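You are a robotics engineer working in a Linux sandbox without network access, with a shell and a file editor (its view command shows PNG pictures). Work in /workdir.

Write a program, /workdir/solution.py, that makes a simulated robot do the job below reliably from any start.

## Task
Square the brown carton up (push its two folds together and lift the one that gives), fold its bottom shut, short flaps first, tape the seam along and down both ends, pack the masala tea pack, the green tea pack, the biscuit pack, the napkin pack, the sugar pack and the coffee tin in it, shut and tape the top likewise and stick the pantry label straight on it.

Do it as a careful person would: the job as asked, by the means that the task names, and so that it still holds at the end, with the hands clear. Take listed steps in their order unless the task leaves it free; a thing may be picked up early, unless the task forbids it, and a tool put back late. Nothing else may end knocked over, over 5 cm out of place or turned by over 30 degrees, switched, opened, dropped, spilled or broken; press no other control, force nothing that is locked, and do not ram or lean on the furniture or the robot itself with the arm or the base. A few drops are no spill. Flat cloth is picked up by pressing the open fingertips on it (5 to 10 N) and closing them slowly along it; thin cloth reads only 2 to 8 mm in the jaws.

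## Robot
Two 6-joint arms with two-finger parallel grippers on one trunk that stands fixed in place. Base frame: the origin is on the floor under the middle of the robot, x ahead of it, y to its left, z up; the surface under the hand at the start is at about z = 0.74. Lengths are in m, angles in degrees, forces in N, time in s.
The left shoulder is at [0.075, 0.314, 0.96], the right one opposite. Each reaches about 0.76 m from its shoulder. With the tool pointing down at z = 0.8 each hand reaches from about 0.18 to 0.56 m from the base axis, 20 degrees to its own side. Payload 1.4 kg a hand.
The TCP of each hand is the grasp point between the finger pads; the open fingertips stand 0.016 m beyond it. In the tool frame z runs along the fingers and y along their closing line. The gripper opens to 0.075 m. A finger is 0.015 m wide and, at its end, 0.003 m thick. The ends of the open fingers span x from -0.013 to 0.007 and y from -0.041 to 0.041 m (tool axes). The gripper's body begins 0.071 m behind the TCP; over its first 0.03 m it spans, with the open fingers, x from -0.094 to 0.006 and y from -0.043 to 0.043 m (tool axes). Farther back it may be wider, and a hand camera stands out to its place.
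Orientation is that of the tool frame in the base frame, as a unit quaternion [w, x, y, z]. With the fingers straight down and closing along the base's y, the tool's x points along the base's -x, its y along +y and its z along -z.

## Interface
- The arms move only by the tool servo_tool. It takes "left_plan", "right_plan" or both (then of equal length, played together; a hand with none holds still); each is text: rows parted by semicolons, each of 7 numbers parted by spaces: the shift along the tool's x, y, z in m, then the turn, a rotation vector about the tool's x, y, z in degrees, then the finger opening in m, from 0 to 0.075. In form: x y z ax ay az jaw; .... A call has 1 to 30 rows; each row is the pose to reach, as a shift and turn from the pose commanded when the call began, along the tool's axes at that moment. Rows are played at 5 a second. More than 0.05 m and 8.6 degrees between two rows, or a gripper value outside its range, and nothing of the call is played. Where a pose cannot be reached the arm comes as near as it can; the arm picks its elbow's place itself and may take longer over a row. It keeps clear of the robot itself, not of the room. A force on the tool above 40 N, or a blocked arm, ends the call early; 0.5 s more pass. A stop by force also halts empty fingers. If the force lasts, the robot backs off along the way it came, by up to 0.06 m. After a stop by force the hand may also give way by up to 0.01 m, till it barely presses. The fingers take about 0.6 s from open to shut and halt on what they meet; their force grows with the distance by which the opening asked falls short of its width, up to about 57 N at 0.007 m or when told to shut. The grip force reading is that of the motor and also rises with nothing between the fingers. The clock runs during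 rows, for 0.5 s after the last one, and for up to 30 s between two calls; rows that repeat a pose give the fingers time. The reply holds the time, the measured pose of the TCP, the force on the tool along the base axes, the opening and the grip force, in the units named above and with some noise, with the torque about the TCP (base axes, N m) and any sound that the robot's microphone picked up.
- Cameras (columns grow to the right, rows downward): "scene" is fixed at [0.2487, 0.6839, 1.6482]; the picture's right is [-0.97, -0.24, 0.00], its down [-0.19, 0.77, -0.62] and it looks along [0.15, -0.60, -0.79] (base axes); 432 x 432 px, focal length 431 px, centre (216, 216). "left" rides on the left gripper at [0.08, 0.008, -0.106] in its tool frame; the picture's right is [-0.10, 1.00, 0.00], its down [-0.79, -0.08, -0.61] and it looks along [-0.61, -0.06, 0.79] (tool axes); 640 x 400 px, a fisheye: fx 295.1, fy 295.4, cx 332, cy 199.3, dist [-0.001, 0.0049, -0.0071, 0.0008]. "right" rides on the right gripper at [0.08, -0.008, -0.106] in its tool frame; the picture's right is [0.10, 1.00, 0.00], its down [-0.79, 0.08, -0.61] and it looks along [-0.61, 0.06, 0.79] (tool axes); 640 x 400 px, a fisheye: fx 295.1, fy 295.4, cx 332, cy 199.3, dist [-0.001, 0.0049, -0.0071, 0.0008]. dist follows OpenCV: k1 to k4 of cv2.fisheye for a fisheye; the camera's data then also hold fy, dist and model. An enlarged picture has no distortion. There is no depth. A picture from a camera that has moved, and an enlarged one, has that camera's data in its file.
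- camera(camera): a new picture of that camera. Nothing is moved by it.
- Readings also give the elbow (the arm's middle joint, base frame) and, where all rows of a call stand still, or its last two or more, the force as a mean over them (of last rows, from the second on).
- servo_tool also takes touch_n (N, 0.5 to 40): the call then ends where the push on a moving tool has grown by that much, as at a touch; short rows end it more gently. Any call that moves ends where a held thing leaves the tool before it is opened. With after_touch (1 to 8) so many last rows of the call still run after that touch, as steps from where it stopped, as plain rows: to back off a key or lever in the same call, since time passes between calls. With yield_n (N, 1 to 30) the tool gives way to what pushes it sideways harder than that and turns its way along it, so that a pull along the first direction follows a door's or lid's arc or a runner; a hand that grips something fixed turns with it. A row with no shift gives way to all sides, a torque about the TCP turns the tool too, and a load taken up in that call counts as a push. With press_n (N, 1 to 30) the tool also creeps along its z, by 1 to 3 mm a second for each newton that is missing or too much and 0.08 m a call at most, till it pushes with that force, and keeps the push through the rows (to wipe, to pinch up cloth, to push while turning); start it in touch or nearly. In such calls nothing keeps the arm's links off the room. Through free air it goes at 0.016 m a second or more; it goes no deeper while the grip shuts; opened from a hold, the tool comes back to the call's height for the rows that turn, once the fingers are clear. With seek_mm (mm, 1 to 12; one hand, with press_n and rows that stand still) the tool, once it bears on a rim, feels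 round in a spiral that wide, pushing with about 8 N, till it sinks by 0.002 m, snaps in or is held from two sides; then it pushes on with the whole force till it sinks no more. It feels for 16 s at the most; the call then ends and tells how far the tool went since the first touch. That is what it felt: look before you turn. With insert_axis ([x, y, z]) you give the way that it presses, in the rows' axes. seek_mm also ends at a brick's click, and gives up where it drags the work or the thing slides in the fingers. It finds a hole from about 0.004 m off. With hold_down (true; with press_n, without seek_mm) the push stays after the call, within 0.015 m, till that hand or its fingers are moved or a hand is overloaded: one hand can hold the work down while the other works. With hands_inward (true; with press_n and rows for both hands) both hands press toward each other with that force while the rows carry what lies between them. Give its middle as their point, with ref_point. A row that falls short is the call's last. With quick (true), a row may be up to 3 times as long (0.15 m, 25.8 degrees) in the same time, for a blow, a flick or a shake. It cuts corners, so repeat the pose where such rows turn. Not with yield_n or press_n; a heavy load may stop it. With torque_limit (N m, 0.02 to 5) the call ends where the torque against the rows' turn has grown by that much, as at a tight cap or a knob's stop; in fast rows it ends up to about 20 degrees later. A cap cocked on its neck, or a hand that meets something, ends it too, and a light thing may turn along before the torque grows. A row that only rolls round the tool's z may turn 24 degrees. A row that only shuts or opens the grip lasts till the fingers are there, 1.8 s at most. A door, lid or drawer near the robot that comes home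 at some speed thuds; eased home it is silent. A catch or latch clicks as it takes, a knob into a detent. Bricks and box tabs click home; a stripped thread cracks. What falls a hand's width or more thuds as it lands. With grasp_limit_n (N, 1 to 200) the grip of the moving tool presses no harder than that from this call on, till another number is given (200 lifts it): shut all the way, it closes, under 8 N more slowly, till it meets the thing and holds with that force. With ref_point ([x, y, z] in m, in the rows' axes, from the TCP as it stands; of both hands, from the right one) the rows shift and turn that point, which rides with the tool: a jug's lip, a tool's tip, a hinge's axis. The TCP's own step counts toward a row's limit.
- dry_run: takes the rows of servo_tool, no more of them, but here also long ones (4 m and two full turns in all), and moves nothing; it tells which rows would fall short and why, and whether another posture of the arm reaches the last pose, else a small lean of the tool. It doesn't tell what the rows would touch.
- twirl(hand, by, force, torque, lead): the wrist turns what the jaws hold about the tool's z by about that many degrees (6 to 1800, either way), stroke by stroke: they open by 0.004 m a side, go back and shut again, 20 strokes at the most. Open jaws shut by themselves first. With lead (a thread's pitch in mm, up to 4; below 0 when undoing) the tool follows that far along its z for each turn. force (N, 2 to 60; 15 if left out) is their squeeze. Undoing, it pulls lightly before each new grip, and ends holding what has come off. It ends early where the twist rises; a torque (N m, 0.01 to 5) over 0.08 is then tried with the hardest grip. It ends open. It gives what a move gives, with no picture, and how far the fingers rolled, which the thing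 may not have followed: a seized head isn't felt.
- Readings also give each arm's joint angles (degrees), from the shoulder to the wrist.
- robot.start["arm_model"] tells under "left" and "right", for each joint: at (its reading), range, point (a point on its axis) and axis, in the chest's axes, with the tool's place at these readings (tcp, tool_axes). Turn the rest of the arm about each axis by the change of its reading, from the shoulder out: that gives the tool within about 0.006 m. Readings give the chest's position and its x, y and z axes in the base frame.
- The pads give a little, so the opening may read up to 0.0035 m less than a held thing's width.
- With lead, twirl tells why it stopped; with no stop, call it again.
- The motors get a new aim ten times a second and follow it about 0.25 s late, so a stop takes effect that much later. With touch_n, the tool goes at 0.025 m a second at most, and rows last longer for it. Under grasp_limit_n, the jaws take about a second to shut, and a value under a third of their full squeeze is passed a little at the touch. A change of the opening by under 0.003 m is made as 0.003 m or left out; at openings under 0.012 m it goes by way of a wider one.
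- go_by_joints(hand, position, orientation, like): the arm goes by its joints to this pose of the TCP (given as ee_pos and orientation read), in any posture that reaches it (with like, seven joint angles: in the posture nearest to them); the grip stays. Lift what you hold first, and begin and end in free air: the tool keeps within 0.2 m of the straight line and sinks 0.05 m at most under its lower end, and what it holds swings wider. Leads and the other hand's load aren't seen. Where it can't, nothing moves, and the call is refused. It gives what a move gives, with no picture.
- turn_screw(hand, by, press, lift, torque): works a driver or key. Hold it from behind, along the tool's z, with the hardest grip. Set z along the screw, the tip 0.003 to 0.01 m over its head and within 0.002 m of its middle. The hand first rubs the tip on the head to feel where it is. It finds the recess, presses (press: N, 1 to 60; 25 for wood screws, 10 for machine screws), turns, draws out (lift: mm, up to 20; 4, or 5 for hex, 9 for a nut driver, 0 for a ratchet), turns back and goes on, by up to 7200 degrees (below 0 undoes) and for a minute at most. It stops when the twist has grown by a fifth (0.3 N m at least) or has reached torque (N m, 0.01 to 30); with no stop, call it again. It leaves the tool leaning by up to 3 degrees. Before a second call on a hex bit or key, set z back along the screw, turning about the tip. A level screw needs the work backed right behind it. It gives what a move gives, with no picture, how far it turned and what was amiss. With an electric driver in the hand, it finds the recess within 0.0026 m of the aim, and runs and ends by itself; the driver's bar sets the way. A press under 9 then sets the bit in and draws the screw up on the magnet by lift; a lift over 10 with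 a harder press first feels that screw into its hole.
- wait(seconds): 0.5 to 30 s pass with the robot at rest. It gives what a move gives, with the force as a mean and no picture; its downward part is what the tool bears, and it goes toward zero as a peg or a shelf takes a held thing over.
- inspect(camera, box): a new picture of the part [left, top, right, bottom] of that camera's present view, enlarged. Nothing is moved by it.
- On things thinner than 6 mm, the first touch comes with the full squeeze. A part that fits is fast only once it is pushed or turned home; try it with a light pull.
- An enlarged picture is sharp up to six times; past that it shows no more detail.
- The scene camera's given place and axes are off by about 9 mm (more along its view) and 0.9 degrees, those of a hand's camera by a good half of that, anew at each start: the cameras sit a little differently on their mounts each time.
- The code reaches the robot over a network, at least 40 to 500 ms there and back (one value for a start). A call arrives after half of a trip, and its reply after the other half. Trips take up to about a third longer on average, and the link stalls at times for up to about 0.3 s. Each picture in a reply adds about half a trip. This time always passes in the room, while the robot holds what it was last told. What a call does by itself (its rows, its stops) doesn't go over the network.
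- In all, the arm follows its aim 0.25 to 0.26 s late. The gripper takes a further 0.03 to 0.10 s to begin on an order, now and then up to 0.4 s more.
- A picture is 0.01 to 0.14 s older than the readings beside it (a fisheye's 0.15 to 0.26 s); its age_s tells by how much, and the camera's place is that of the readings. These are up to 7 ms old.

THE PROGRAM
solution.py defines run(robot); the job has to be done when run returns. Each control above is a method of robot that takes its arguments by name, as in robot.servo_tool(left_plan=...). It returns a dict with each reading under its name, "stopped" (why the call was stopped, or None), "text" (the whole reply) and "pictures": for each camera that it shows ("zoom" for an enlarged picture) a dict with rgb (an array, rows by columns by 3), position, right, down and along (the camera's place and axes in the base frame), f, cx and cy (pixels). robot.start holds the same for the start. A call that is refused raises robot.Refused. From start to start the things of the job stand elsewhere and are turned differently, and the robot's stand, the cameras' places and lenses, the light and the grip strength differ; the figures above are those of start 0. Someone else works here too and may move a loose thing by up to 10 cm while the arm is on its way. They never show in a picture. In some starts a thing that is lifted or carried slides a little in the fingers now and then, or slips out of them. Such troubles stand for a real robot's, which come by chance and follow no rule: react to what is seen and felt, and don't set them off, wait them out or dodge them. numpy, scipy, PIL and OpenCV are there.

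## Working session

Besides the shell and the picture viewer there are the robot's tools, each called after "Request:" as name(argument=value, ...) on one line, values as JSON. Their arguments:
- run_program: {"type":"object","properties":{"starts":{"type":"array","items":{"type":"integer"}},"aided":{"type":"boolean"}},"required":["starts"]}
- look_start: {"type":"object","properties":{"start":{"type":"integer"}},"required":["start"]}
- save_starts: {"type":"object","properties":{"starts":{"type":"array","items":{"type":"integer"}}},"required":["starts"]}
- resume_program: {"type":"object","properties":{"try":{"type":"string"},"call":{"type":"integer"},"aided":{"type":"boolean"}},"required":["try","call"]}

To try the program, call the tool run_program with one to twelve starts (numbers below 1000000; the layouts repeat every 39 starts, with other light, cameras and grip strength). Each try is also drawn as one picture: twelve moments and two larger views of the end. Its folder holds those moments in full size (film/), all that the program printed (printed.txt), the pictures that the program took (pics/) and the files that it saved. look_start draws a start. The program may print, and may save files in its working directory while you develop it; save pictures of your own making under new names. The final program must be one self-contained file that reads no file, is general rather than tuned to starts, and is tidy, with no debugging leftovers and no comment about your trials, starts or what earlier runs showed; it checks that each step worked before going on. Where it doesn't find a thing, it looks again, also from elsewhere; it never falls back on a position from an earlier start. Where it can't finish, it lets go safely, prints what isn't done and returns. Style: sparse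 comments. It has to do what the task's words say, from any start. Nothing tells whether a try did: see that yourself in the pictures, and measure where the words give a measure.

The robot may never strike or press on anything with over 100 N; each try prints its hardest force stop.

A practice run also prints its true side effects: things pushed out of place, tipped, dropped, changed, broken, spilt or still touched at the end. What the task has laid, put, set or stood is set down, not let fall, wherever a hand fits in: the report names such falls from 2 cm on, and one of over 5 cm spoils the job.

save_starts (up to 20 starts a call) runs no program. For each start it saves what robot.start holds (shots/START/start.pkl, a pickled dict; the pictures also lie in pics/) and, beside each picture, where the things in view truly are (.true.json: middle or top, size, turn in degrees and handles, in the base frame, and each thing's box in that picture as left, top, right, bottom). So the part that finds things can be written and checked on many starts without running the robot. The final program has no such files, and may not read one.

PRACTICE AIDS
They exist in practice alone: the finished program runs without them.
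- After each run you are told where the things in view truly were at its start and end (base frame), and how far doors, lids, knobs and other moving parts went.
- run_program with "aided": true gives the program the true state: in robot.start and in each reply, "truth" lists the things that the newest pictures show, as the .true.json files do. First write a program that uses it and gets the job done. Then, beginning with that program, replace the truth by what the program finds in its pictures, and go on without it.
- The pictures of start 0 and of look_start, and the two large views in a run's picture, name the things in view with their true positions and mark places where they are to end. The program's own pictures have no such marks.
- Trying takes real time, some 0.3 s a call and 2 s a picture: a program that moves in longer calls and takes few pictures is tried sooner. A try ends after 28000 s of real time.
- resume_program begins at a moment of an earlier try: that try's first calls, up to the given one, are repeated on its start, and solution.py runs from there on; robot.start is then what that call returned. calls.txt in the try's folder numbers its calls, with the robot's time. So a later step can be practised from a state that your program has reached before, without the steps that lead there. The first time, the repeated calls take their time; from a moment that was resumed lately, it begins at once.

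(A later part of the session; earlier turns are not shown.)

```bash
cd /workdir; wc -l src/*.py exp/dev.py exp/dev2.py; cat src/l_pack.py
```

```text
   242 src/a_base.py
    42 src/a_view.py
   229 src/b_motion.py
   148 src/c_calibrate.py
   225 src/d_vision.py
    88 src/e_carton.py
   176 src/f_scene.py
   262 src/g_goods.py
   134 src/h_square.py
   168 src/i_turn.py
   190 src/j_flaps.py
   246 src/k_tape.py
    70 src/l_pack.py
   118 src/m_label.py
    55 exp/dev.py
   147 exp/dev2.py
  2540 total


FLOOR = 0.008
SLOTS = {'masala tea pack': (0.03, -0.072, -0.01, None), 'green tea pack': (-0.03, -0.072, -0.01, None),
         'biscuit pack': (0.028, 0.017, -0.011, None), 'napkin pack': (-0.029, 0.017, -0.011, None),
         'sugar pack': (0.028, 0.002, 0, 'biscuit pack'), TIN: (-0.029, 0.002, 0, 'napkin pack')}


def slot_of(carton, name):
    """Where a good is let down, before it is slid to the right. The left end stays free for its flap."""
    x, y, _, under = SLOTS[name]
    height = FLOOR + GOODS[name][1][2] / 2 + (GOODS[under][1][2] if under else 0)
    return carton.pose @ Pose(vec(x, y, height - carton.depth), rot(Z, -90))


def stow(rig, scene, name, grip):
    """Takes a good down the middle of the carton and sets it in its slot. False if it slipped out on the way."""
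    x, y, slide, under = SLOTS[name]
    slot, (across, along, _) = slot_of(scene.carton, name), scene.carton.pose.R.T
    at = slot.shifted(0.002 * Z) @ Pose(0 * Z, rot(X, -240 * x)) @ grip
    over = at.shifted((0.018 if under else 0.046) * Z)
    entry = (slot @ grip).shifted(-x * across + 0.012 * (y < 0) * along)
    entry.p[2] = scene.carton.pose.p[2] + 0.05
    rig.travel('left', entry, scene.boxes(name), speed=0.12, spin=30)
    if not holding(rig, 'left', name):
        return False
    rig.move(left=[over.shifted(0.012 * Z - 0.2 * x * across), over], speed=0.08)
    trim = rig.settle('left', over); rp(rig,f'over {trim.round(3)} {good_in(rig,scene,name)}')
    for dodge in (0 * Z, -0.2 * x * across + 0.005 * along, -0.2 * x * across - 0.006 * along, 0.012 * along):
        rig.move(left=[over.shifted(trim + dodge), at.shifted(trim + dodge)], speed=0.05); rp(rig,f'low {(rig.pose("left").p-at.p).round(3)} {good_in(rig,scene,name)}')
        if rig.pose('left').p[2] < at.p[2] + 0.009:
            break
    trim = trim + slide * along
    rig.move(left=[at.shifted(trim + 0.002 * Z), at.shifted(trim - 0.005 * Z)], speed=0.04); rp(rig,f'set {(rig.pose("left").p-at.p).round(3)} {good_in(rig,scene,name)}')
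    held = holding(rig, 'left', name)
    let_go(rig, 'left', opening(name, 0.004))
    rig.move(left=[over.shifted(trim + 0.012 * Z), entry], speed=0.08)
    scene.goods[name] = slot.shifted(slide * along)
    return held


def restage(rig, scene, name):
    """Moves a good to where the left hand can take it in the way that its slot asks for."""
    boxes = scene.boxes(name)
    spots = (s for spacing in (0.03, 0.016) for s in free_spots(scene, name, [(scene.carton.pose, vec(0.11, 0.15, 0))], spacing)
             if packing_way(rig, name, s, boxes))
    if plan := plan_carry(rig, scene, name, spots, ['left']):
        if grip := pick(rig, scene, name, *plan[:2]):
            put(rig, scene, name, plan[0], grip, plan[2])
    elif plan := plan_drag(rig, scene, name):
        drag(rig, scene, name, *plan)
    return plan is not None


def pack(rig, scene):
    bring(rig, scene, scene.stowage, near=0.025, askew=10)
    for name in SLOTS:
        for _ in range(8):
            way = packing_way(rig, name, scene.goods[name], scene.boxes(name))
            if way is None:
                if not restage(rig, scene, name):
                    raise Failed(f'the {name} is out of reach')
            elif grip := pick(rig, scene, name, 'left', way):
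                if stow(rig, scene, name, grip):
                    break
                rig.load['left'] = None
                find_again(rig, scene, name)
        else:
            raise Failed(f'the {name} could not be packed')
        see_carton(rig, scene)
```

```bash
cd /workdir; cat src/g_goods.py
```

```text
SOFT = 11
TILTS = (0, 10, -10, 20, -20, 30, -30, 40)
AT_END, IN_MIDDLE = ((25, -0.023), (30, -0.016), (21, -0.025), (35, -0.016)), ((-4, 0.012), (0, 0.02), (-8, 0.004), (-16, -0.012), (5, 0.026))
PACKING = {'masala tea pack': AT_END, 'green tea pack': AT_END, 'biscuit pack': IN_MIDDLE, 'napkin pack': IN_MIDDLE,
           'sugar pack': ((0, 0.005), (-8, 0), (8, 0.012), (-14, -0.005)), TIN: ((-3, 0), (-9, 0), (3, 0.002))}


def twins(name, pose):
    """The poses in which a good looks the same."""
    return [pose @ Pose(0 * Z, rot(Z, a)) for a in range(0, 360, 30 if name == TIN else 180)]


def grip_on(name, tilt, offset=0.0, lean=0):
    """The hand's pose in a good's frame."""
    height, R = GOODS[name][1][2], rot(X, lean) @ leaned(0, tilt)
    return Pose(vec(offset, 0, height / 2 - min(0.021, height - 0.01)) - R @ TIP, R)


def opening(name, slack):
    return min(OPEN, GOODS[name][1][1] + 2 * slack)


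def hold_at(rig, hand, name, pose, grip, boxes):
    """The hand's pose with this grip on a good that stands at this pose, or None if it doesn't fit there."""
    for twin in twins(name, pose):
        at = twin @ grip
        if all(rig.clearance(hand, at.shifted(up * Z), boxes, opening(name, 0.008)) > 0.007 for up in (0.06, 0)):
            return at
    return None


def ways_to_take(rig, hand, name, pose, boxes, leans=(0, 12, -12)):
    for lean, tilt in itertools.product(leans, TILTS):
        if hold_at(rig, hand, name, pose, grip_on(name, tilt, 0, lean), boxes):
            yield tilt, 0.0, lean


def see_good(rig, scene, name, hand):
    """Looks at a good from where the hand is. True if it is about where it was thought to be."""
    old = scene.goods[name]
    others = [(pose, GOODS[n][1] / 2) for n, pose in scene.goods.items() if n != name]
    pose, quality = find_good(Sight(rig, [rig.look(hand)]), name, others, old)
    if quality < 0.5:
        find_again(rig, scene, name)
        return False
    scene.goods[name] = Pose(pose.p, old.R if name == TIN else pose.R)
    return np.linalg.norm(pose.p - old.p) < 0.025 and (name == TIN or abs(wrap(yaw_of(pose) - yaw_of(old), 180)) < 25)


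def find_again(rig, scene, name):
    taken = scene.boxes(name, 'carton')
    for postures in ((1, 2, 4, 6), (0, 3, 5, 6)):
        pose, quality = find_good(look_round(rig, scene, postures), name, taken)
        if quality > 0.5:
            scene.goods[name] = pose.shifted(SHEET_TOP * Z * scene.on_sheet(pose.p))
            return
    raise Failed(f'the {name} was lost')


def undisturbed(rig, scene):
    """Looks whether the loose things still stand where they did, and notes where not."""
    sight, same = look_round(rig, scene), True
    for name, old in scene.goods.items():
        pose, quality = find_good(sight, name, scene.boxes(name), old)
        if quality > 0.6 and np.linalg.norm(pose.p - old.p) > 0.015:
            scene.goods[name], same = pose, False
    pose, quality = find_gun(sight, scene.boxes('gun'))
    if quality > 0.6 and np.linalg.norm(pose.p - scene.gun.p) > 0.02:
        scene.gun = pose
    return same


def pick(rig, scene, name, hand, way):
    """Takes a good and lifts it a little. Returns the grip, or None if the good has moved or was missed."""
    boxes, size = scene.boxes(name), GOODS[name][1]
    at = hold_at(rig, hand, name, scene.goods[name], grip_on(name, *way), boxes)
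    rest(rig, scene, HANDS[hand == 'left'])
    rig.travel(hand, at.shifted(0.06 * Z), scene.boxes(), jaw=OPEN)
    if not see_good(rig, scene, name, hand):
        return None
    at = min((twin @ grip_on(name, *way) for twin in twins(name, scene.goods[name])), key=lambda p: angle(p.R, at.R))
    jaw = next((j for j in (opening(name, 0.014), opening(name, 0.011)) if rig.clearance(hand, at, boxes, j) > 0.007), opening(name, 0.008))
    rig.move(**{hand: (at.shifted(0.035 * Z), jaw)}, speed=0.1)
    trim = rig.settle(hand, at.shifted(0.035 * Z), within=0.003)
    rig.move(**{hand: at.shifted(trim)}, speed=0.06)
    if not rig.ended and rig.pose(hand).p[2] < at.p[2] + 0.009:
        rig.settle(hand, at, within=0.003)
        rig.move(**{hand: [0.0] * 6}, grasp_limit_n=SOFT)
        if abs(rig.width(hand) - size[1]) < 0.008:
            grip = (at @ grip_on(name, *way).inv()).inv() @ Pose(rig.pose(hand).p, at.R)
            grip = Pose(grip.p * (1, 0, 1), grip_on(name, way[0]).R) if not way[2] else grip_on(name, *way[:2])
            rig.move(**{hand: rig.cmd[hand].shifted(0.06 * Z)}, speed=0.08)
            if holding(rig, hand, name):
                rig.load[hand] = np.c_[grip.inv() @ (CORNERS * (size / 2 - 0.006)), np.full(8, 0.006)]
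                return grip
    rig.move(**{hand: [jaw, jaw, at.shifted(0.07 * Z)]}, speed=0.1)
    return None


def holding(rig, hand, name):
    return rig.width(hand) > GOODS[name][1][1] - 0.012


def let_go(rig, hand, jaw):
    rig.load[hand] = None
    rig.move(**{hand: [jaw] * 4})


def put(rig, scene, name, hand, grip, goal):
    """Carries a good to a pose on the table and sets it down. False if it slipped out on the way."""
    boxes = scene.boxes(name)
    at = hold_at(rig, hand, name, goal, grip, boxes) or max((twin @ grip for twin in twins(name, goal)), key=lambda p: rig.clearance(hand, p, boxes))
    rig.travel(hand, at.shifted(0.06 * Z), boxes, speed=0.15)
    if not holding(rig, hand, name):
        rig.load[hand] = None
        find_again(rig, scene, name)
        return False
    rig.move(**{hand: at.shifted(0.015 * Z)}, speed=0.08)
    trim = rig.settle(hand, at.shifted(0.015 * Z), within=0.003)
    rig.move(**{hand: at.shifted(trim - 0.003 * Z)}, speed=0.04)
    let_go(rig, hand, opening(name, 0.008))
    rig.move(**{hand: at.shifted(0.06 * Z)}, speed=0.1)
    scene.goods[name] = goal
    return True


def free_spots(scene, name, zones, spacing):
    """Poses on the table, clear of these zones and with room for the fingers, the nearest first."""
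    size, here = GOODS[name][1], scene.goods[name].p
    spaces = [cv2.distanceTransform(free.astype(np.uint8), cv2.DIST_L2, 5) * 0.005 - size[1] / 2 - margin for free, margin in (
        (outside(scene.boxes(name)), spacing), (outside(zones) & (scene.inland(TABLETOP) > 0.006), 0.004))]
    space, spots = np.minimum(*spaces), []
    for yaw in (0,) if name == TIN else range(0, 180, 30):
        i, j = np.round((size[0] - size[1] + 0.01) / 0.01 * vec(cosd(yaw), sind(yaw))).astype(int)
        free = np.minimum.reduce([np.roll(space, (s * i, s * j), (0, 1)) for s in (-1, 0, 1)])[::2, ::2] > 0
        spots += [flat((*p[:2], yaw), TABLE + size[2] / 2) for p in TABLETOP[::2, ::2][free] if p[1] > 0 and math.hypot(p[0] - 0.06, p[1] - 0.3) < 0.57]
    return sorted(spots, key=lambda s: np.linalg.norm(s.p - here))


def handy(rig, name, pose, boxes):
    return next(ways_to_take(rig, 'left', name, pose, boxes, (0,)), None) is not None


def packing_way(rig, name, pose, boxes):
    """A grip on a good that stands here with which the left hand also fits into the carton."""
    return next(((*way, 0) for way in PACKING[name] if hold_at(rig, 'left', name, pose, grip_on(name, *way), boxes)), None)


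def plan_carry(rig, scene, name, spots, hands=HANDS):
    """The hand, its way of gripping and the goal with which a good gets to the first spot that will do."""
    boxes = scene.boxes(name)
    ways = [(hand, way) for hand in hands for way in itertools.islice(ways_to_take(rig, hand, name, scene.goods[name], boxes), 4)]
    for spot in spots if ways else ():
        for hand, way in ways:
            if hold_at(rig, hand, name, spot, grip_on(name, way[0]), boxes):
                return hand, way, spot
    return None


def fingertip_on(rig, hand, points, boxes):
    """The hand's axes for pressing its shut fingertips down on all of these points."""
    for tilt, roll in itertools.product((20, 30, 40, 50, 57, 64), (0, 60, -60, 90, -90)):
        R = leaned(heading(rig.arm[hand], points[0]), tilt, roll)
        if all(rig.clearance(hand, against(p, Z, R), boxes, tips=False) > 0.008 for p in (points[0] + 0.035 * Z, points[0], points[-1])):
            return R
    return None


def pressed_along(rig, hand, path, press, pull):
    """Commands under which the fingertips press down and then pull along a path."""
    way = unit(path[-1].p - path[0].p)
    return [rig.arm[hand].braced(p, [(p @ TIP, press * Z - (k > 0) * pull * way)]) for k, p in enumerate(path)]


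def plan_drag(rig, scene, name):
    """The hand, its axes and the goal with which a good is drawn to where it is easier to take."""
    start, boxes, size = scene.goods[name], scene.boxes(name), GOODS[name][1]
    outline = np.c_[CORNERS * (size / 2 - 0.012) * (1, 1, 0), np.full(8, 0.012)]
    outline = np.vstack([outline[::2], outline[::2] * (0, 1, 1, 1)])

    def room(pose):
        return gap(np.c_[pose @ outline[:, :3] - (size[2] / 2 - 0.003) * Z, outline[:, 3]], boxes)

    options = []
    for hand, heading in itertools.product(HANDS, range(90, 271, 15)):
        for far in np.arange(0.015, 0.25, 0.015):
            goal = start.shifted(far * rot(Z, heading) @ X)
            if room(goal) < min(0.008, room(start)) or scene.inland(goal.p) < 0.05:
                break
            reach = np.linalg.norm((goal.p - rig.arm[hand].base)[:2])
            if far > 0.025:
                options.append((max(reach, 0.47) + 0.15 * far + 0.02 * (hand == 'right') + max(0.03 - room(goal), 0), hand, goal))
    options.sort(key=lambda o: o[0])
    for sure in (True, False):
        for _, hand, goal in options[:150]:
            if not sure or next(ways_to_take(rig, hand, name, goal, boxes), None):
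                R = fingertip_on(rig, hand, [p @ (size[2] / 2 * Z) for p in (start, goal)], boxes)
                if R is not None:
                    return hand, R, goal
    return None


def drag(rig, scene, name, hand, R, goal):
    """Presses the shut fingertips on a good and draws it over the table."""
    top = GOODS[name][1][2] / 2 * Z
    rest(rig, scene, HANDS[hand == 'left'])
    rig.travel(hand, against(scene.goods[name].p + top + 0.03 * Z, Z, R), scene.boxes(), jaw=OPEN)
    if not see_good(rig, scene, name, hand):
        return
    start, way = scene.goods[name], goal.p - scene.goods[name].p
    above = against(start.p + top + 0.012 * Z - 0.005 * unit(way), Z, R)
    rig.move(**{hand: [0.0, 0.0, above]}, speed=0.08)
    rig.settle(hand, above, within=0.003)
    if rig.touch(hand, -Z, 0.035):
        at = rig.pose(hand)
        rig.move(**{hand: pressed_along(rig, hand, [at.shifted(t * way) for t in np.linspace(0, 1, 6)], 4, 1.5)}, speed=0.05)
        scene.goods[name] = start.shifted((rig.pose(hand).p - at.p) * (1, 1, 0))
    rig.move(**{hand: [rig.pose(hand), (rig.pose(hand).shifted(0.05 * Z), OPEN)]}, speed=0.08)
    see_good(rig, scene, name, hand)


def in_zones(name, pose, zones):
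    return not outside(zones)[~outside([(pose, GOODS[name][1] / 2 - 0.009)])].all()


def plan_clearing(rig, scene, name, zones, later):
    """The next move that brings a good nearer to a free spot where the left hand can take it later."""
    boxes = scene.boxes(name, 'carton') + later
    spots = (s for spacing in (0.03, 0.016) for s in free_spots(scene, name, zones, spacing) if s.p[1] > 0.21 or handy(rig, name, s, boxes))
    if plan := plan_carry(rig, scene, name, spots, ['left']):
        return plan
    if scene.goods[name].p[1] < 0.05 and not any(scene.on_sheet(p.p) for p in scene.goods.values()):
        z = TABLE + SHEET_TOP + GOODS[name][1][2] / 2
        spots = [flat((x, y, yaw), z) for x in (0.32, 0.35, 0.38, 0.29, 0.41, 0.44) for y in (0, -0.04) for yaw in (90, 60, 120, 0, 30, 150)]
        return plan_carry(rig, scene, name, (s for s in spots if scene.on_sheet(s.p, 0.05) and handy(rig, name, s, scene.boxes(name))), ['right'])
    return None


def clear(rig, scene, zones, later, urgent=None):
    """Moves the goods out of the zones, to where they can be taken while the boxes in later stand on the table."""
    for _ in range(24):
        if urgent:
            todo = [n for n, p in scene.goods.items() if in_zones(n, p, urgent)]
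        else:
            todo = [n for n, p in scene.goods.items()
                    if in_zones(n, p, zones) or p.p[1] < 0.2 and not handy(rig, n, p, scene.boxes(n, 'carton') + later)]
        if not todo:
            return
        todo.sort(key=lambda n: (not scene.on_sheet(scene.goods[n].p), -scene.goods[n].p[1]))
        for name in todo:
            if plan := plan_clearing(rig, scene, name, zones, later):
                if grip := pick(rig, scene, name, *plan[:2]):
                    put(rig, scene, name, plan[0], grip, plan[2])
                break
        else:
            name, plan = next(((n, plan) for n in todo if (plan := plan_drag(rig, scene, n))), (None, None))
            if plan is None:
                break
            drag(rig, scene, name, *plan)
    raise Failed('no room could be made for the carton')
```

```bash
cd /workdir; cat src/a_base.py src/b_motion.py
```

```text
import functools
import itertools
import math

import cv2
import numpy as np
from scipy.linalg import block_diag
from scipy.optimize import least_squares
from scipy.sparse import coo_matrix
from scipy.sparse.csgraph import connected_components
from scipy.spatial.transform import Rotation

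TABLE = 0.74
OPEN = 0.075
HANDS = ('left', 'right')
X, Y, Z = np.eye(3)
TIP = np.array([-0.003, 0, 0.016])


def vec(*a):
    return np.array(a, float)


def unit(v):
    return np.asarray(v, float) / np.linalg.norm(v)


def cross(a, b):
    return vec(a[1] * b[2] - a[2] * b[1], a[2] * b[0] - a[0] * b[2], a[0] * b[1] - a[1] * b[0])


def sind(a):
    return math.sin(math.radians(a))


def cosd(a):
    return math.cos(math.radians(a))


def rot(axis, degrees):
    return Rotation.from_rotvec(unit(axis) * math.radians(degrees)).as_matrix()


def rotvec(R):
    return Rotation.from_matrix(R).as_rotvec()


def from_rotvec(w):
    return Rotation.from_rotvec(w).as_matrix()


def angle(Ra, Rb):
    return math.degrees(np.linalg.norm(rotvec(Ra.T @ Rb)))


def frame(z, x=None, y=None):
    """Axes with the given z and, as nearly as possible, the given x or y."""
    z = unit(z)
    y = unit(cross(z, x)) if y is None else unit(y - z * (z @ y))
    return np.column_stack([cross(y, z), y, z])


def leaned(azimuth=0.0, tilt=0.0, roll=0.0):
    """Fingers down, then tilted so that they point toward the azimuth."""
    return rot(Z, azimuth) @ rot(Y, -tilt) @ frame(-Z, x=-X) @ rot(Z, roll)


def skew(v):
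    return np.cross(np.eye(3), np.asarray(v)[..., None, :])


def wrap(a, period=360.0):
    return (a + period / 2) % period - period / 2


class Pose:
    def __init__(self, p, R=None):
        self.p = np.array(p, float)
        self.R = np.eye(3) if R is None else np.array(R, float)

    def __matmul__(self, other):
        if isinstance(other, Pose):
            return Pose(self.p + self.R @ other.p, self.R @ other.R)
        return np.asarray(other, float) @ self.R.T + self.p

    def inv(self):
        return Pose(-self.R.T @ self.p, self.R.T)

    def shifted(self, d):
        return Pose(self.p + d, self.R)

    def toward(self, other, t):
        return Pose(self.p + t * (other.p - self.p), self.R @ from_rotvec(t * rotvec(self.R.T @ other.R)))

    def __repr__(self):
        return f'{np.round(self.p, 4).tolist()} x{np.round(self.R[:, 0], 2).tolist()} z{np.round(self.R[:, 2], 2).tolist()}'


class Arm:
    """Closed-form inverse kinematics, with the lengths taken from the robot's own arm model."""
    USED = [0, 1, 3, 4, 5, 6]
    STIFFNESS = vec(80, 80, 80, 10, 10, 10)

    def __init__(self, model, chest):
        q = np.array(model['at'], float)[self.USED]
        self.lo, self.hi = np.array(model['range'], float)[self.USED].T
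        p = np.array(model['point'], float)[self.USED] + chest
        a = np.array([unit(model['axis'][i]) for i in self.USED])
        tool = Pose(np.array(model['tcp']) + chest, frame(model['tool_axes'][2], x=model['tool_axes'][0]))
        wrist = p[4] + a[4] * ((p[5] - p[4]) @ a[4])
        self.side = -np.sign(a[0][2])
        self.base = vec(p[0][0], p[0][1], p[1][2])
        self.offset = np.linalg.norm(p[1] - self.base)
        self.upper, self.fore, self.link = (np.linalg.norm(d) for d in (p[2] - p[1], p[3] - p[2], wrist - p[3]))
        self.wrist = tool.inv() @ wrist
        self.crook = q[1] + q[2] - math.degrees(math.acos((p[3] - p[2])[2] / self.fore))
        self.zero, self.stand = np.zeros(6), Pose(0 * Z)

    def misread(self, q):
        """By how much the joints truly stand beyond their readings: zero errors, sag and play."""
        pose, points, axes = self.chain(q)
        torque = (axes * np.cross(pose @ vec(-0.035, 0, -0.11) - points, -6.9 * Z)).sum(1)
        torque[1] += axes[1] @ cross(points[2] + points[3] - 2 * points[1], -14 * Z)
        return self.zero + vec(0, 0.05, 0.08, 0.27, 0.65, 0.5) * torque + vec(0, 0, 0, 0.04, 0.08, 0.1) * np.tanh(torque / 0.05)

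    def true(self, read):
        q = self.solve(read)[0]
        return self.stand @ self.chain(q + self.misread(q))[0] @ self.chain(q)[0].inv() @ read

    def read(self, true):
        true = self.stand.inv() @ true
        q = self.solve(true)[0]
        return self.chain(q - self.misread(q))[0] @ self.chain(q)[0].inv() @ true

    def solve(self, pose):
        """Joint angles for a pose and their least distance from the limits (below 0: out of reach)."""
        w = pose @ self.wrist - self.base
        heading = math.atan2(w[1], w[0])
        c, s = math.cos(heading), math.sin(heading)
        x, _, z = (pose.R.T @ np.array([[c, -s, 0], [s, c, 0], [0, 0, 1]]))
        pitch = math.atan2(z[0], z[2]) % (2 * math.pi)
        yaw = math.asin(max(-1.0, min(1.0, z[1])))
        b = vec(-math.cos(pitch), 0, math.sin(pitch))
        roll = math.atan2(cross(x, -b) @ z, -x @ b)
        r = math.hypot(w[0], w[1]) - self.offset - self.link * math.sin(pitch)
        h = w[2] - self.link * math.cos(pitch)
        k = (r * r + h * h - self.upper ** 2 - self.fore ** 2) / (2 * self.upper * self.fore)
        bend = math.acos(max(-1.0, min(1.0, k)))
        lift = math.atan2(r, h) - math.atan2(self.fore * math.sin(bend), self.upper + self.fore * math.cos(bend))
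        q = np.degrees([-self.side * heading, lift, bend, pitch - lift - bend, self.side * yaw, self.side * roll])
        q += (0, 0, self.crook, -self.crook, 90, 0)
        return q, min((q - self.zero - self.lo).min(), (self.hi - q + self.zero).min(), 150 * (0.985 - k))

    def within(self, q, margin):
        return np.clip(q, self.lo + self.zero + margin, self.hi + self.zero - margin)

    def margin(self, *poses):
        return min(self.solve(p)[1] for p in poses)

    def nearest(self, pose):
        q, margin = self.solve(pose)
        return pose if margin > 2.5 else self.chain(self.within(np.maximum(q, (-999, -999, 25, -999, -999, -999)), 2.5))[0]

    def chain(self, q):
        """The tool's pose, the joints' places and their axes."""
        heading, lift, bend, wrist, yaw, roll = np.radians(q - (0, 0, self.crook, -self.crook, 90, 0))
        heading, yaw, roll = -self.side * heading, self.side * yaw, self.side * roll
        r, n = vec(math.cos(heading), math.sin(heading), 0), vec(-math.sin(heading), math.cos(heading), 0)
        points = [self.base, self.base + self.offset * r]
        for pitch, length in ((lift, self.upper), (lift + bend, self.fore), (lift + bend + wrist, self.link)):
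            a = math.sin(pitch) * r + math.cos(pitch) * Z
            points.append(points[-1] + length * a)
        b = cross(a, n)
        z = math.cos(yaw) * a + math.sin(yaw) * n
        R = frame(z, x=math.sin(roll) * cross(z, b) - math.cos(roll) * b)
        axes = [-self.side * Z, n, n, n, self.side * b, -self.side * z]
        return Pose(points[-1] - R @ self.wrist, R), np.array(points + points[-1:]), np.array(axes)

    def forward(self, q):
        """The tool's pose and the Jacobian (6 x 6, per radian, about the TCP)."""
        pose, points, axes = self.chain(q)
        return pose, np.vstack([np.cross(axes, pose.p - points).T, axes.T])

    def give(self, pose, direction):
        """How far the TCP yields for each newton in this direction."""
        J = self.forward(self.solve(pose)[0])[1][:3]
        return np.linalg.norm(J @ (direction @ J / self.STIFFNESS))

    def balls(self, q, shape):
        """Balls (x, y, z, radius) that cover the hand of this shape and the arm from the elbow on."""
        pose, points, _ = self.chain(q)
        links = np.vstack([np.linspace(points[2], points[3], 6), np.linspace(points[3], points[4], 3)[1:]])
        return np.vstack([np.c_[pose @ shape[:, :3], shape[:, 3]], np.c_[links, np.full(len(links), 0.042)]])

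    def braced(self, pose, loads):
        """The command under which the soft joints rest at this pose with these (point, force) loads on the hand."""
        q = self.solve(pose)[0]
        reached, J = self.forward(q)
        torque = sum(J.T @ np.r_[f, cross(p - pose.p, f)] for p, f in loads)
        bend = torque / self.STIFFNESS
        bend *= min(1.0, 0.08 / (np.linalg.norm(J[:3] @ bend) + 1e-9))
        return self.chain(q - np.degrees(bend))[0] @ reached.inv() @ pose


def finger_points(jaw):
    rows = [(0.016, -0.013, 0.003), (0.004, -0.022, 0.004), (-0.008, -0.033, 0.006), (-0.021, -0.045, 0.009),
            (-0.035, -0.060, 0.014), (-0.053, -0.100, 0.024)]
    return np.array([(x, s * (jaw / 2 + t * w), z) for z, back, t in rows for s in (1, -1)
                     for x, w in ((0.007, 1), ((0.007 + back) / 2, 1), (back, 0.4 if z < 0.01 else 1))])


FINGERS = finger_points(0.0)


def against(point, normal, R):
    """The pose in which the shut fingertips touch a face at this point."""
    return Pose(point - R @ TIP - normal * ((FINGERS[:6] - TIP) @ R.T @ normal).min(), R)


@functools.lru_cache
def hand_shape(jaw):
    """Balls (x, y, z, radius) in the tool frame: fingers, rails, motor and camera."""
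    fingers = finger_points(jaw)
    rails = [(x, y, -0.075, 0.016) for x in (-0.085, -0.06, -0.035, -0.009) for y in (-0.034, 0, 0.034)]
    motor = [(-0.044, 0, z, 0.032) for z in (-0.11, -0.14, -0.17, -0.195)]
    camera = [(0.02, 0, -0.115, 0.012), (0.05, 0, -0.125, 0.012), (0.085, 0, -0.12, 0.022)]
    return np.vstack([np.c_[fingers, np.zeros(len(fingers))], rails, motor, camera])


def gap(balls, boxes):
    """The least distance from balls to boxes, each given as (pose, half sizes)."""
    if not boxes:
        return 1.0
    p, R, half = (np.array(a) for a in zip(*[(pose.p, pose.R, size) for pose, size in boxes]))
    d = np.abs((balls[None, :, :3] - p[:, None]) @ R) - half[:, None]
    return (np.linalg.norm(np.maximum(d, 0), axis=2) + np.minimum(d.max(2), 0) - balls[:, 3]).min()


def gap_between(a, b):
    """The distance between the balls of two arms, less the berth that the robot keeps."""
    ra, rb = (c[:, 3] + np.minimum(1.3 * c[:, 3], 0.028) for c in (a, b))
    return (np.linalg.norm(a[:, None, :3] - b[None, :, :3], axis=2) - ra[:, None] - rb).min() - 0.005


FRAME = [(Pose([0.5, 0, TABLE - 0.1]), vec(0.45, 1, 0.1)), (Pose([0.0, 0, 0.872]), vec(0.158, 0.45, 0.023)),
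         (Pose([-0.04, 0, 1.3]), vec(0.03, 0.04, 0.5))] + [(Pose([0.06, y, 0.95]), vec(0.05, 0.05, 0.06)) for y in (0.3, -0.3)]
SWEEP = np.radians([0.55, 0.55, 0.5, 0.28, 0.22, 0.11])


class Failed(Exception):
    pass


class Rig:
    """Both arms: keeps the commanded poses and turns waypoints into rows."""

    def __init__(self, robot):
        self.robot = robot
        self.last, self.ended = robot.start, None
        chest = np.array(robot.start['chest position'])
        self.arm = {h: Arm(robot.start['arm_model'][h], chest) for h in HANDS}
        self.given = {h: self.reading(h).inv() @ View(robot.start['pictures'][h]).pose for h in HANDS}
        self.mount = dict(self.given)
        self.sent = {h: self.reading(h) for h in HANDS}
        self.cmd = {h: self.pose(h) for h in HANDS}
        self.jaw = {h: min(OPEN, self.width(h)) for h in HANDS}
        self.load, self.weight, self.heard = dict.fromkeys(HANDS), dict.fromkeys(HANDS), ''
        self.feel()

    def feel(self):
        self.balls = {h: self.arm[h].balls(self.joints(h), self.shape(h)) for h in HANDS}

    def pose(self, hand):
        return self.arm[hand].true(self.reading(hand))

    def reading(self, hand):
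        w, x, y, z = self.last[hand + '_orientation']
        return Pose(self.last[hand + '_ee_pos'], Rotation.from_quat([x, y, z, w]).as_matrix())

    def joints(self, hand):
        return self.arm[hand].solve(self.pose(hand))[0]

    def width(self, hand):
        return self.last[hand + '_gripper_width']

    def force(self, hand):
        return np.array(self.last[hand + '_wrist_force'])

    def move(self, left=None, right=None, speed=0.15, spin=40.0, **options):
        """Each hand gets a list of waypoints: a pose, an opening, or (pose, opening). Both lists are played in step."""
        plans = {h: p if isinstance(p, list) else [p] for h, p in (('left', left), ('right', right)) if p is not None}
        rows = {h: [] for h in plans}
        at = {h: (self.cmd[h], self.jaw[h]) for h in plans}
        for k in range(max(len(p) for p in plans.values())):
            goal, n = {}, 1
            for h, plan in plans.items():
                w = plan[k] if k < len(plan) else None
                goal[h] = at[h] if w is None else w if isinstance(w, tuple) else (w, at[h][1]) if isinstance(w, Pose) else (at[h][0], w)
                n = max(n, np.linalg.norm(goal[h][0].p - at[h][0].p) / (0.2 * min(speed, 0.235)),
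                        angle(goal[h][0].R, at[h][0].R) / (0.2 * min(spin, 41.0)))
            n = math.ceil(n - 1e-6)
            for h in plans:
                (a, ja), (b, jb) = at[h], goal[h]
                rows[h] += [(self.bearing(h, a.toward(b, i / n)), ja + (jb - ja) * i / n) for i in range(1, n + 1)]
            at = goal
        rows = self.smoothed(rows)
        total = len(next(iter(rows.values())))
        size = math.ceil(total / math.ceil(total / 30))
        for first in range(0, total, size):
            if self.play({h: r[first:first + size] for h, r in rows.items()}, **options):
                return self.ended
        self.cmd.update({h: self.arm[h].nearest(at[h][0]) for h in plans})
        return None

    def bearing(self, hand, pose):
        """The nearest command within reach that brings the hand, with what it carries, to this pose."""
        arm, weight = self.arm[hand], self.weight[hand]
        return arm.nearest(pose if weight is None else arm.braced(pose, [(pose @ weight[0], -weight[1] * Z)]))

    def smoothed(self, rows):
        """Splits the steps that have grown too long where a pose was out of reach."""
        out = {h: [(self.arm[h].true(self.sent[h]), None)] for h in rows}
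        for step in zip(*rows.values()):
            ends = {h: (out[h][-1][0], *row) for h, row in zip(rows, step)}
            n = math.ceil(max(max(np.linalg.norm(b.p - a.p) / 0.048, angle(a.R, b.R) / 8.3, 0.1) for a, b, _ in ends.values()))
            for h, (a, b, jaw) in ends.items():
                out[h] += [(a.toward(b, i / n), jaw) for i in range(1, n + 1)]
        return {h: r[1:] for h, r in out.items()}

    def play(self, rows, **options):
        for h, part in rows.items():
            back = self.sent[h].inv()
            steps = [(back @ self.arm[h].read(pose), jaw) for pose, jaw in part]
            options[h + '_plan'] = '; '.join(
                ' '.join(f'{v:.5f}' for v in (*s.p, *np.degrees(rotvec(s.R)), min(max(jaw, 0), OPEN))) for s, jaw in steps)
        self.last = self.robot.servo_tool(**options)
        self.ended = self.last['stopped'] or next((f'{k}: {v}' for k, v in self.last.items() if 'out of reach' in k), None)
        self.heard += ' '.join(str(v) for k, v in self.last.items() if 'sound' in k or 'heard' in k)
        for h, part in rows.items():
            self.sent[h], self.jaw[h] = self.arm[h].read(part[-1][0]), part[-1][1]
            if self.ended:
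                self.rebase(h)
        self.feel()
        return self.ended

    def rebase(self, hand):
        self.cmd[hand], self.sent[hand] = self.pose(hand), self.reading(hand)

    def shape(self, hand, jaw=None):
        if self.load[hand] is None:
            return hand_shape(self.jaw[hand] if jaw is None else jaw)
        return np.vstack([hand_shape(round(self.width(hand), 3)), self.load[hand]])

    def room(self, hand, q, boxes, shape=None):
        """How far the arm at these joint angles stays from the boxes, the robot and the other arm."""
        other = HANDS[hand == 'left']
        balls = self.arm[hand].balls(q, self.shape(hand) if shape is None else shape)
        return min(gap(balls, boxes + FRAME), gap_between(balls, self.balls[other]))

    def clearance(self, hand, pose, boxes, jaw=0.0, tips=True):
        """The room that the hand has at this pose, or -1 out of reach. Its fingertips may be at the table."""
        q, reach = self.arm[hand].solve(pose)
        if reach < 4:
            return -1.0
        balls = self.arm[hand].balls(q, hand_shape(jaw))
        return min(gap(balls if tips else balls[18:], boxes), gap(balls[18:], FRAME))

    def route(self, hand, a, b, room, margin):
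        """Joint angles that lead from a to b and keep this margin, or less near the ends. Two trees grow toward each other."""
        arm, random = self.arm[hand], np.random.default_rng(0)
        ends = [(q, room(q) - 0.003) for q in (a, b)]

        def toward(p, q):
            t, length, last = 0.0, np.abs(q - p) @ SWEEP + 1e-9, p
            while last is not q:
                here = q if t >= 1 else p + t * (q - p)
                spare = room(here) - min(margin, *[least + 0.1 * np.abs(here - end) @ SWEEP for end, least in ends])
                if spare < 0:
                    break
                last, t = here, t + (spare + 0.008) / length
            return last

        def grow(tree, q):
            way = min(tree, key=lambda way: np.abs(way[-1] - q) @ SWEEP)
            tree.append(way + [toward(way[-1], q)])
            return tree[-1]

        if toward(a, b) is b:
            return [a, b]
        trees = [[[a]], [[b]]]
        for k in range(600):
            spread = 8 + k / 8
            q = arm.within(a + (b - a) * random.random() + spread * (random.normal(size=6) * (0.6, 0.7, 0.7, 1, 1, 1) - (0, 0.4, 0.3, 0, 0, 0)), 3)
            if q[2] < 35 or np.abs(arm.solve(arm.chain(q)[0])[0] - q).max() > 1:
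                continue
            first = grow(trees[k % 2], q)
            second = grow(trees[1 - k % 2], first[-1])
            if second[-1] is first[-1]:
                way = (first + second[-2::-1])[::1 - k % 2 * 2]
                for _ in range(2):
                    way = [p + t * (q - p) for p, q in zip(way, way[1:]) for t in (0, 1 / 3, 2 / 3)] + [b]
                    short = [way[0]]
                    while len(way) > 1:
                        way = way[next((i for i in range(len(way) - 1, 1, -1) if toward(way[0], way[i]) is way[i]), 1):]
                        short.append(way[0])
                    way = short
                return way
        return None

    def travel(self, hand, goal, boxes, jaw=None, speed=0.2, spin=40.0):
        """Goes to a pose by the joints, round whatever is in the way."""
        arm, jaw = self.arm[hand], self.jaw[hand] if jaw is None else jaw
        narrow = min(jaw, self.jaw[hand])
        shape = self.shape(hand, narrow)
        a, b = (arm.within(arm.solve(p)[0], 1) for p in (self.cmd[hand], goal))
        ways = (self.route(hand, a, b, lambda q: self.room(hand, q, boxes, shape), margin) for margin in (0.03, 0.02, 0.012))
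        way = next(filter(None, ways), None)
        if way is None:
            raise Failed(f'no free way for the {hand} hand')
        poses = []
        for p, q in zip(way, way[1:]):
            poses += [arm.chain(r)[0] for r in np.linspace(p, q, int(np.abs(q - p).max() / 7) + 2)[1:]]
            poses.append(poses[-1])
        self.move(**{hand: [(p, narrow) for p in poses[:-2] + [goal]] + [jaw] * int(jaw > narrow)}, speed=speed, spin=spin)
        astray = np.linalg.norm(self.pose(hand).p - goal.p) > 0.007 or angle(self.pose(hand).R, goal.R) > 2.5
        if astray and not self.ended and self.load[hand] is None:
            self.rebase(hand)
            self.move(**{hand: goal}, speed=0.08)
        return self.ended

    def settle(self, hand, goal, weights=(1, 1, 1), within=0.002):
        """Makes up for friction and sag till the hand stands at the goal. Returns what it added to the command."""
        for _ in range(3):
            miss = (goal.p - self.pose(hand).p) * weights
            if np.linalg.norm(miss) < within or np.linalg.norm(self.cmd[hand].p + miss - goal.p) > 0.03:
                break
            self.move(**{hand: self.cmd[hand].shifted(0.9 * miss)}, speed=0.05)
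        return self.cmd[hand].p - goal.p

    def wait(self, seconds):
        self.last = self.robot.wait(seconds=seconds)

    def touch(self, hand, direction, reach, step=0.005):
        """Steps along a direction till the hand no longer follows. False if nothing was met."""
        start, stuck = self.cmd[hand], 0.0
        for k in range(1, round(reach / step) + 1):
            before = self.pose(hand).p
            self.move(**{hand: start.shifted(k * step * direction)}, speed=0.05)
            went = (self.pose(hand).p - before) @ direction
            stuck = stuck + step - went if went < 0.5 * step else 0.0
            if self.ended or stuck > 0.0065 and k > 2:
                return True
        return False

    def look(self, hand):
        view = View(self.robot.camera(camera=hand)['pictures'][hand])
        view.hand, view.jaw, view.read = hand, self.width(hand), view.pose @ self.given[hand].inv()
        return self.place(view)

    def place(self, view):
        """Gives a hand's picture the true pose of its camera and a mask of what the gripper leaves free."""
        mount = self.mount[view.hand]
        view.pose = self.arm[view.hand].true(view.read) @ mount
        rows, columns = np.indices(view.rgb.shape[:2])
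        hidden = (np.hypot(columns - view.c[0], rows - view.c[1]) > 308).astype(np.uint8)
        fingers = finger_points(view.jaw)
        body = [(x, y, z) for x in (-0.098, 0.008) for y in np.linspace(-0.05, 0.05, 5) for z in (-0.068, -0.085, -0.16)]
        for part in [np.vstack([fingers[s * fingers[:, 1] > 0], (0.008, s * (view.jaw / 2 + 0.032), -0.058)]) for s in (1, -1)] + [body]:
            cv2.fillConvexPoly(hidden, cv2.convexHull(np.round(view.project(part, mount)).astype(np.int32)), 1)
        view.free = cv2.dilate(hidden, np.ones((7, 7), np.uint8)) == 0
        return view
```

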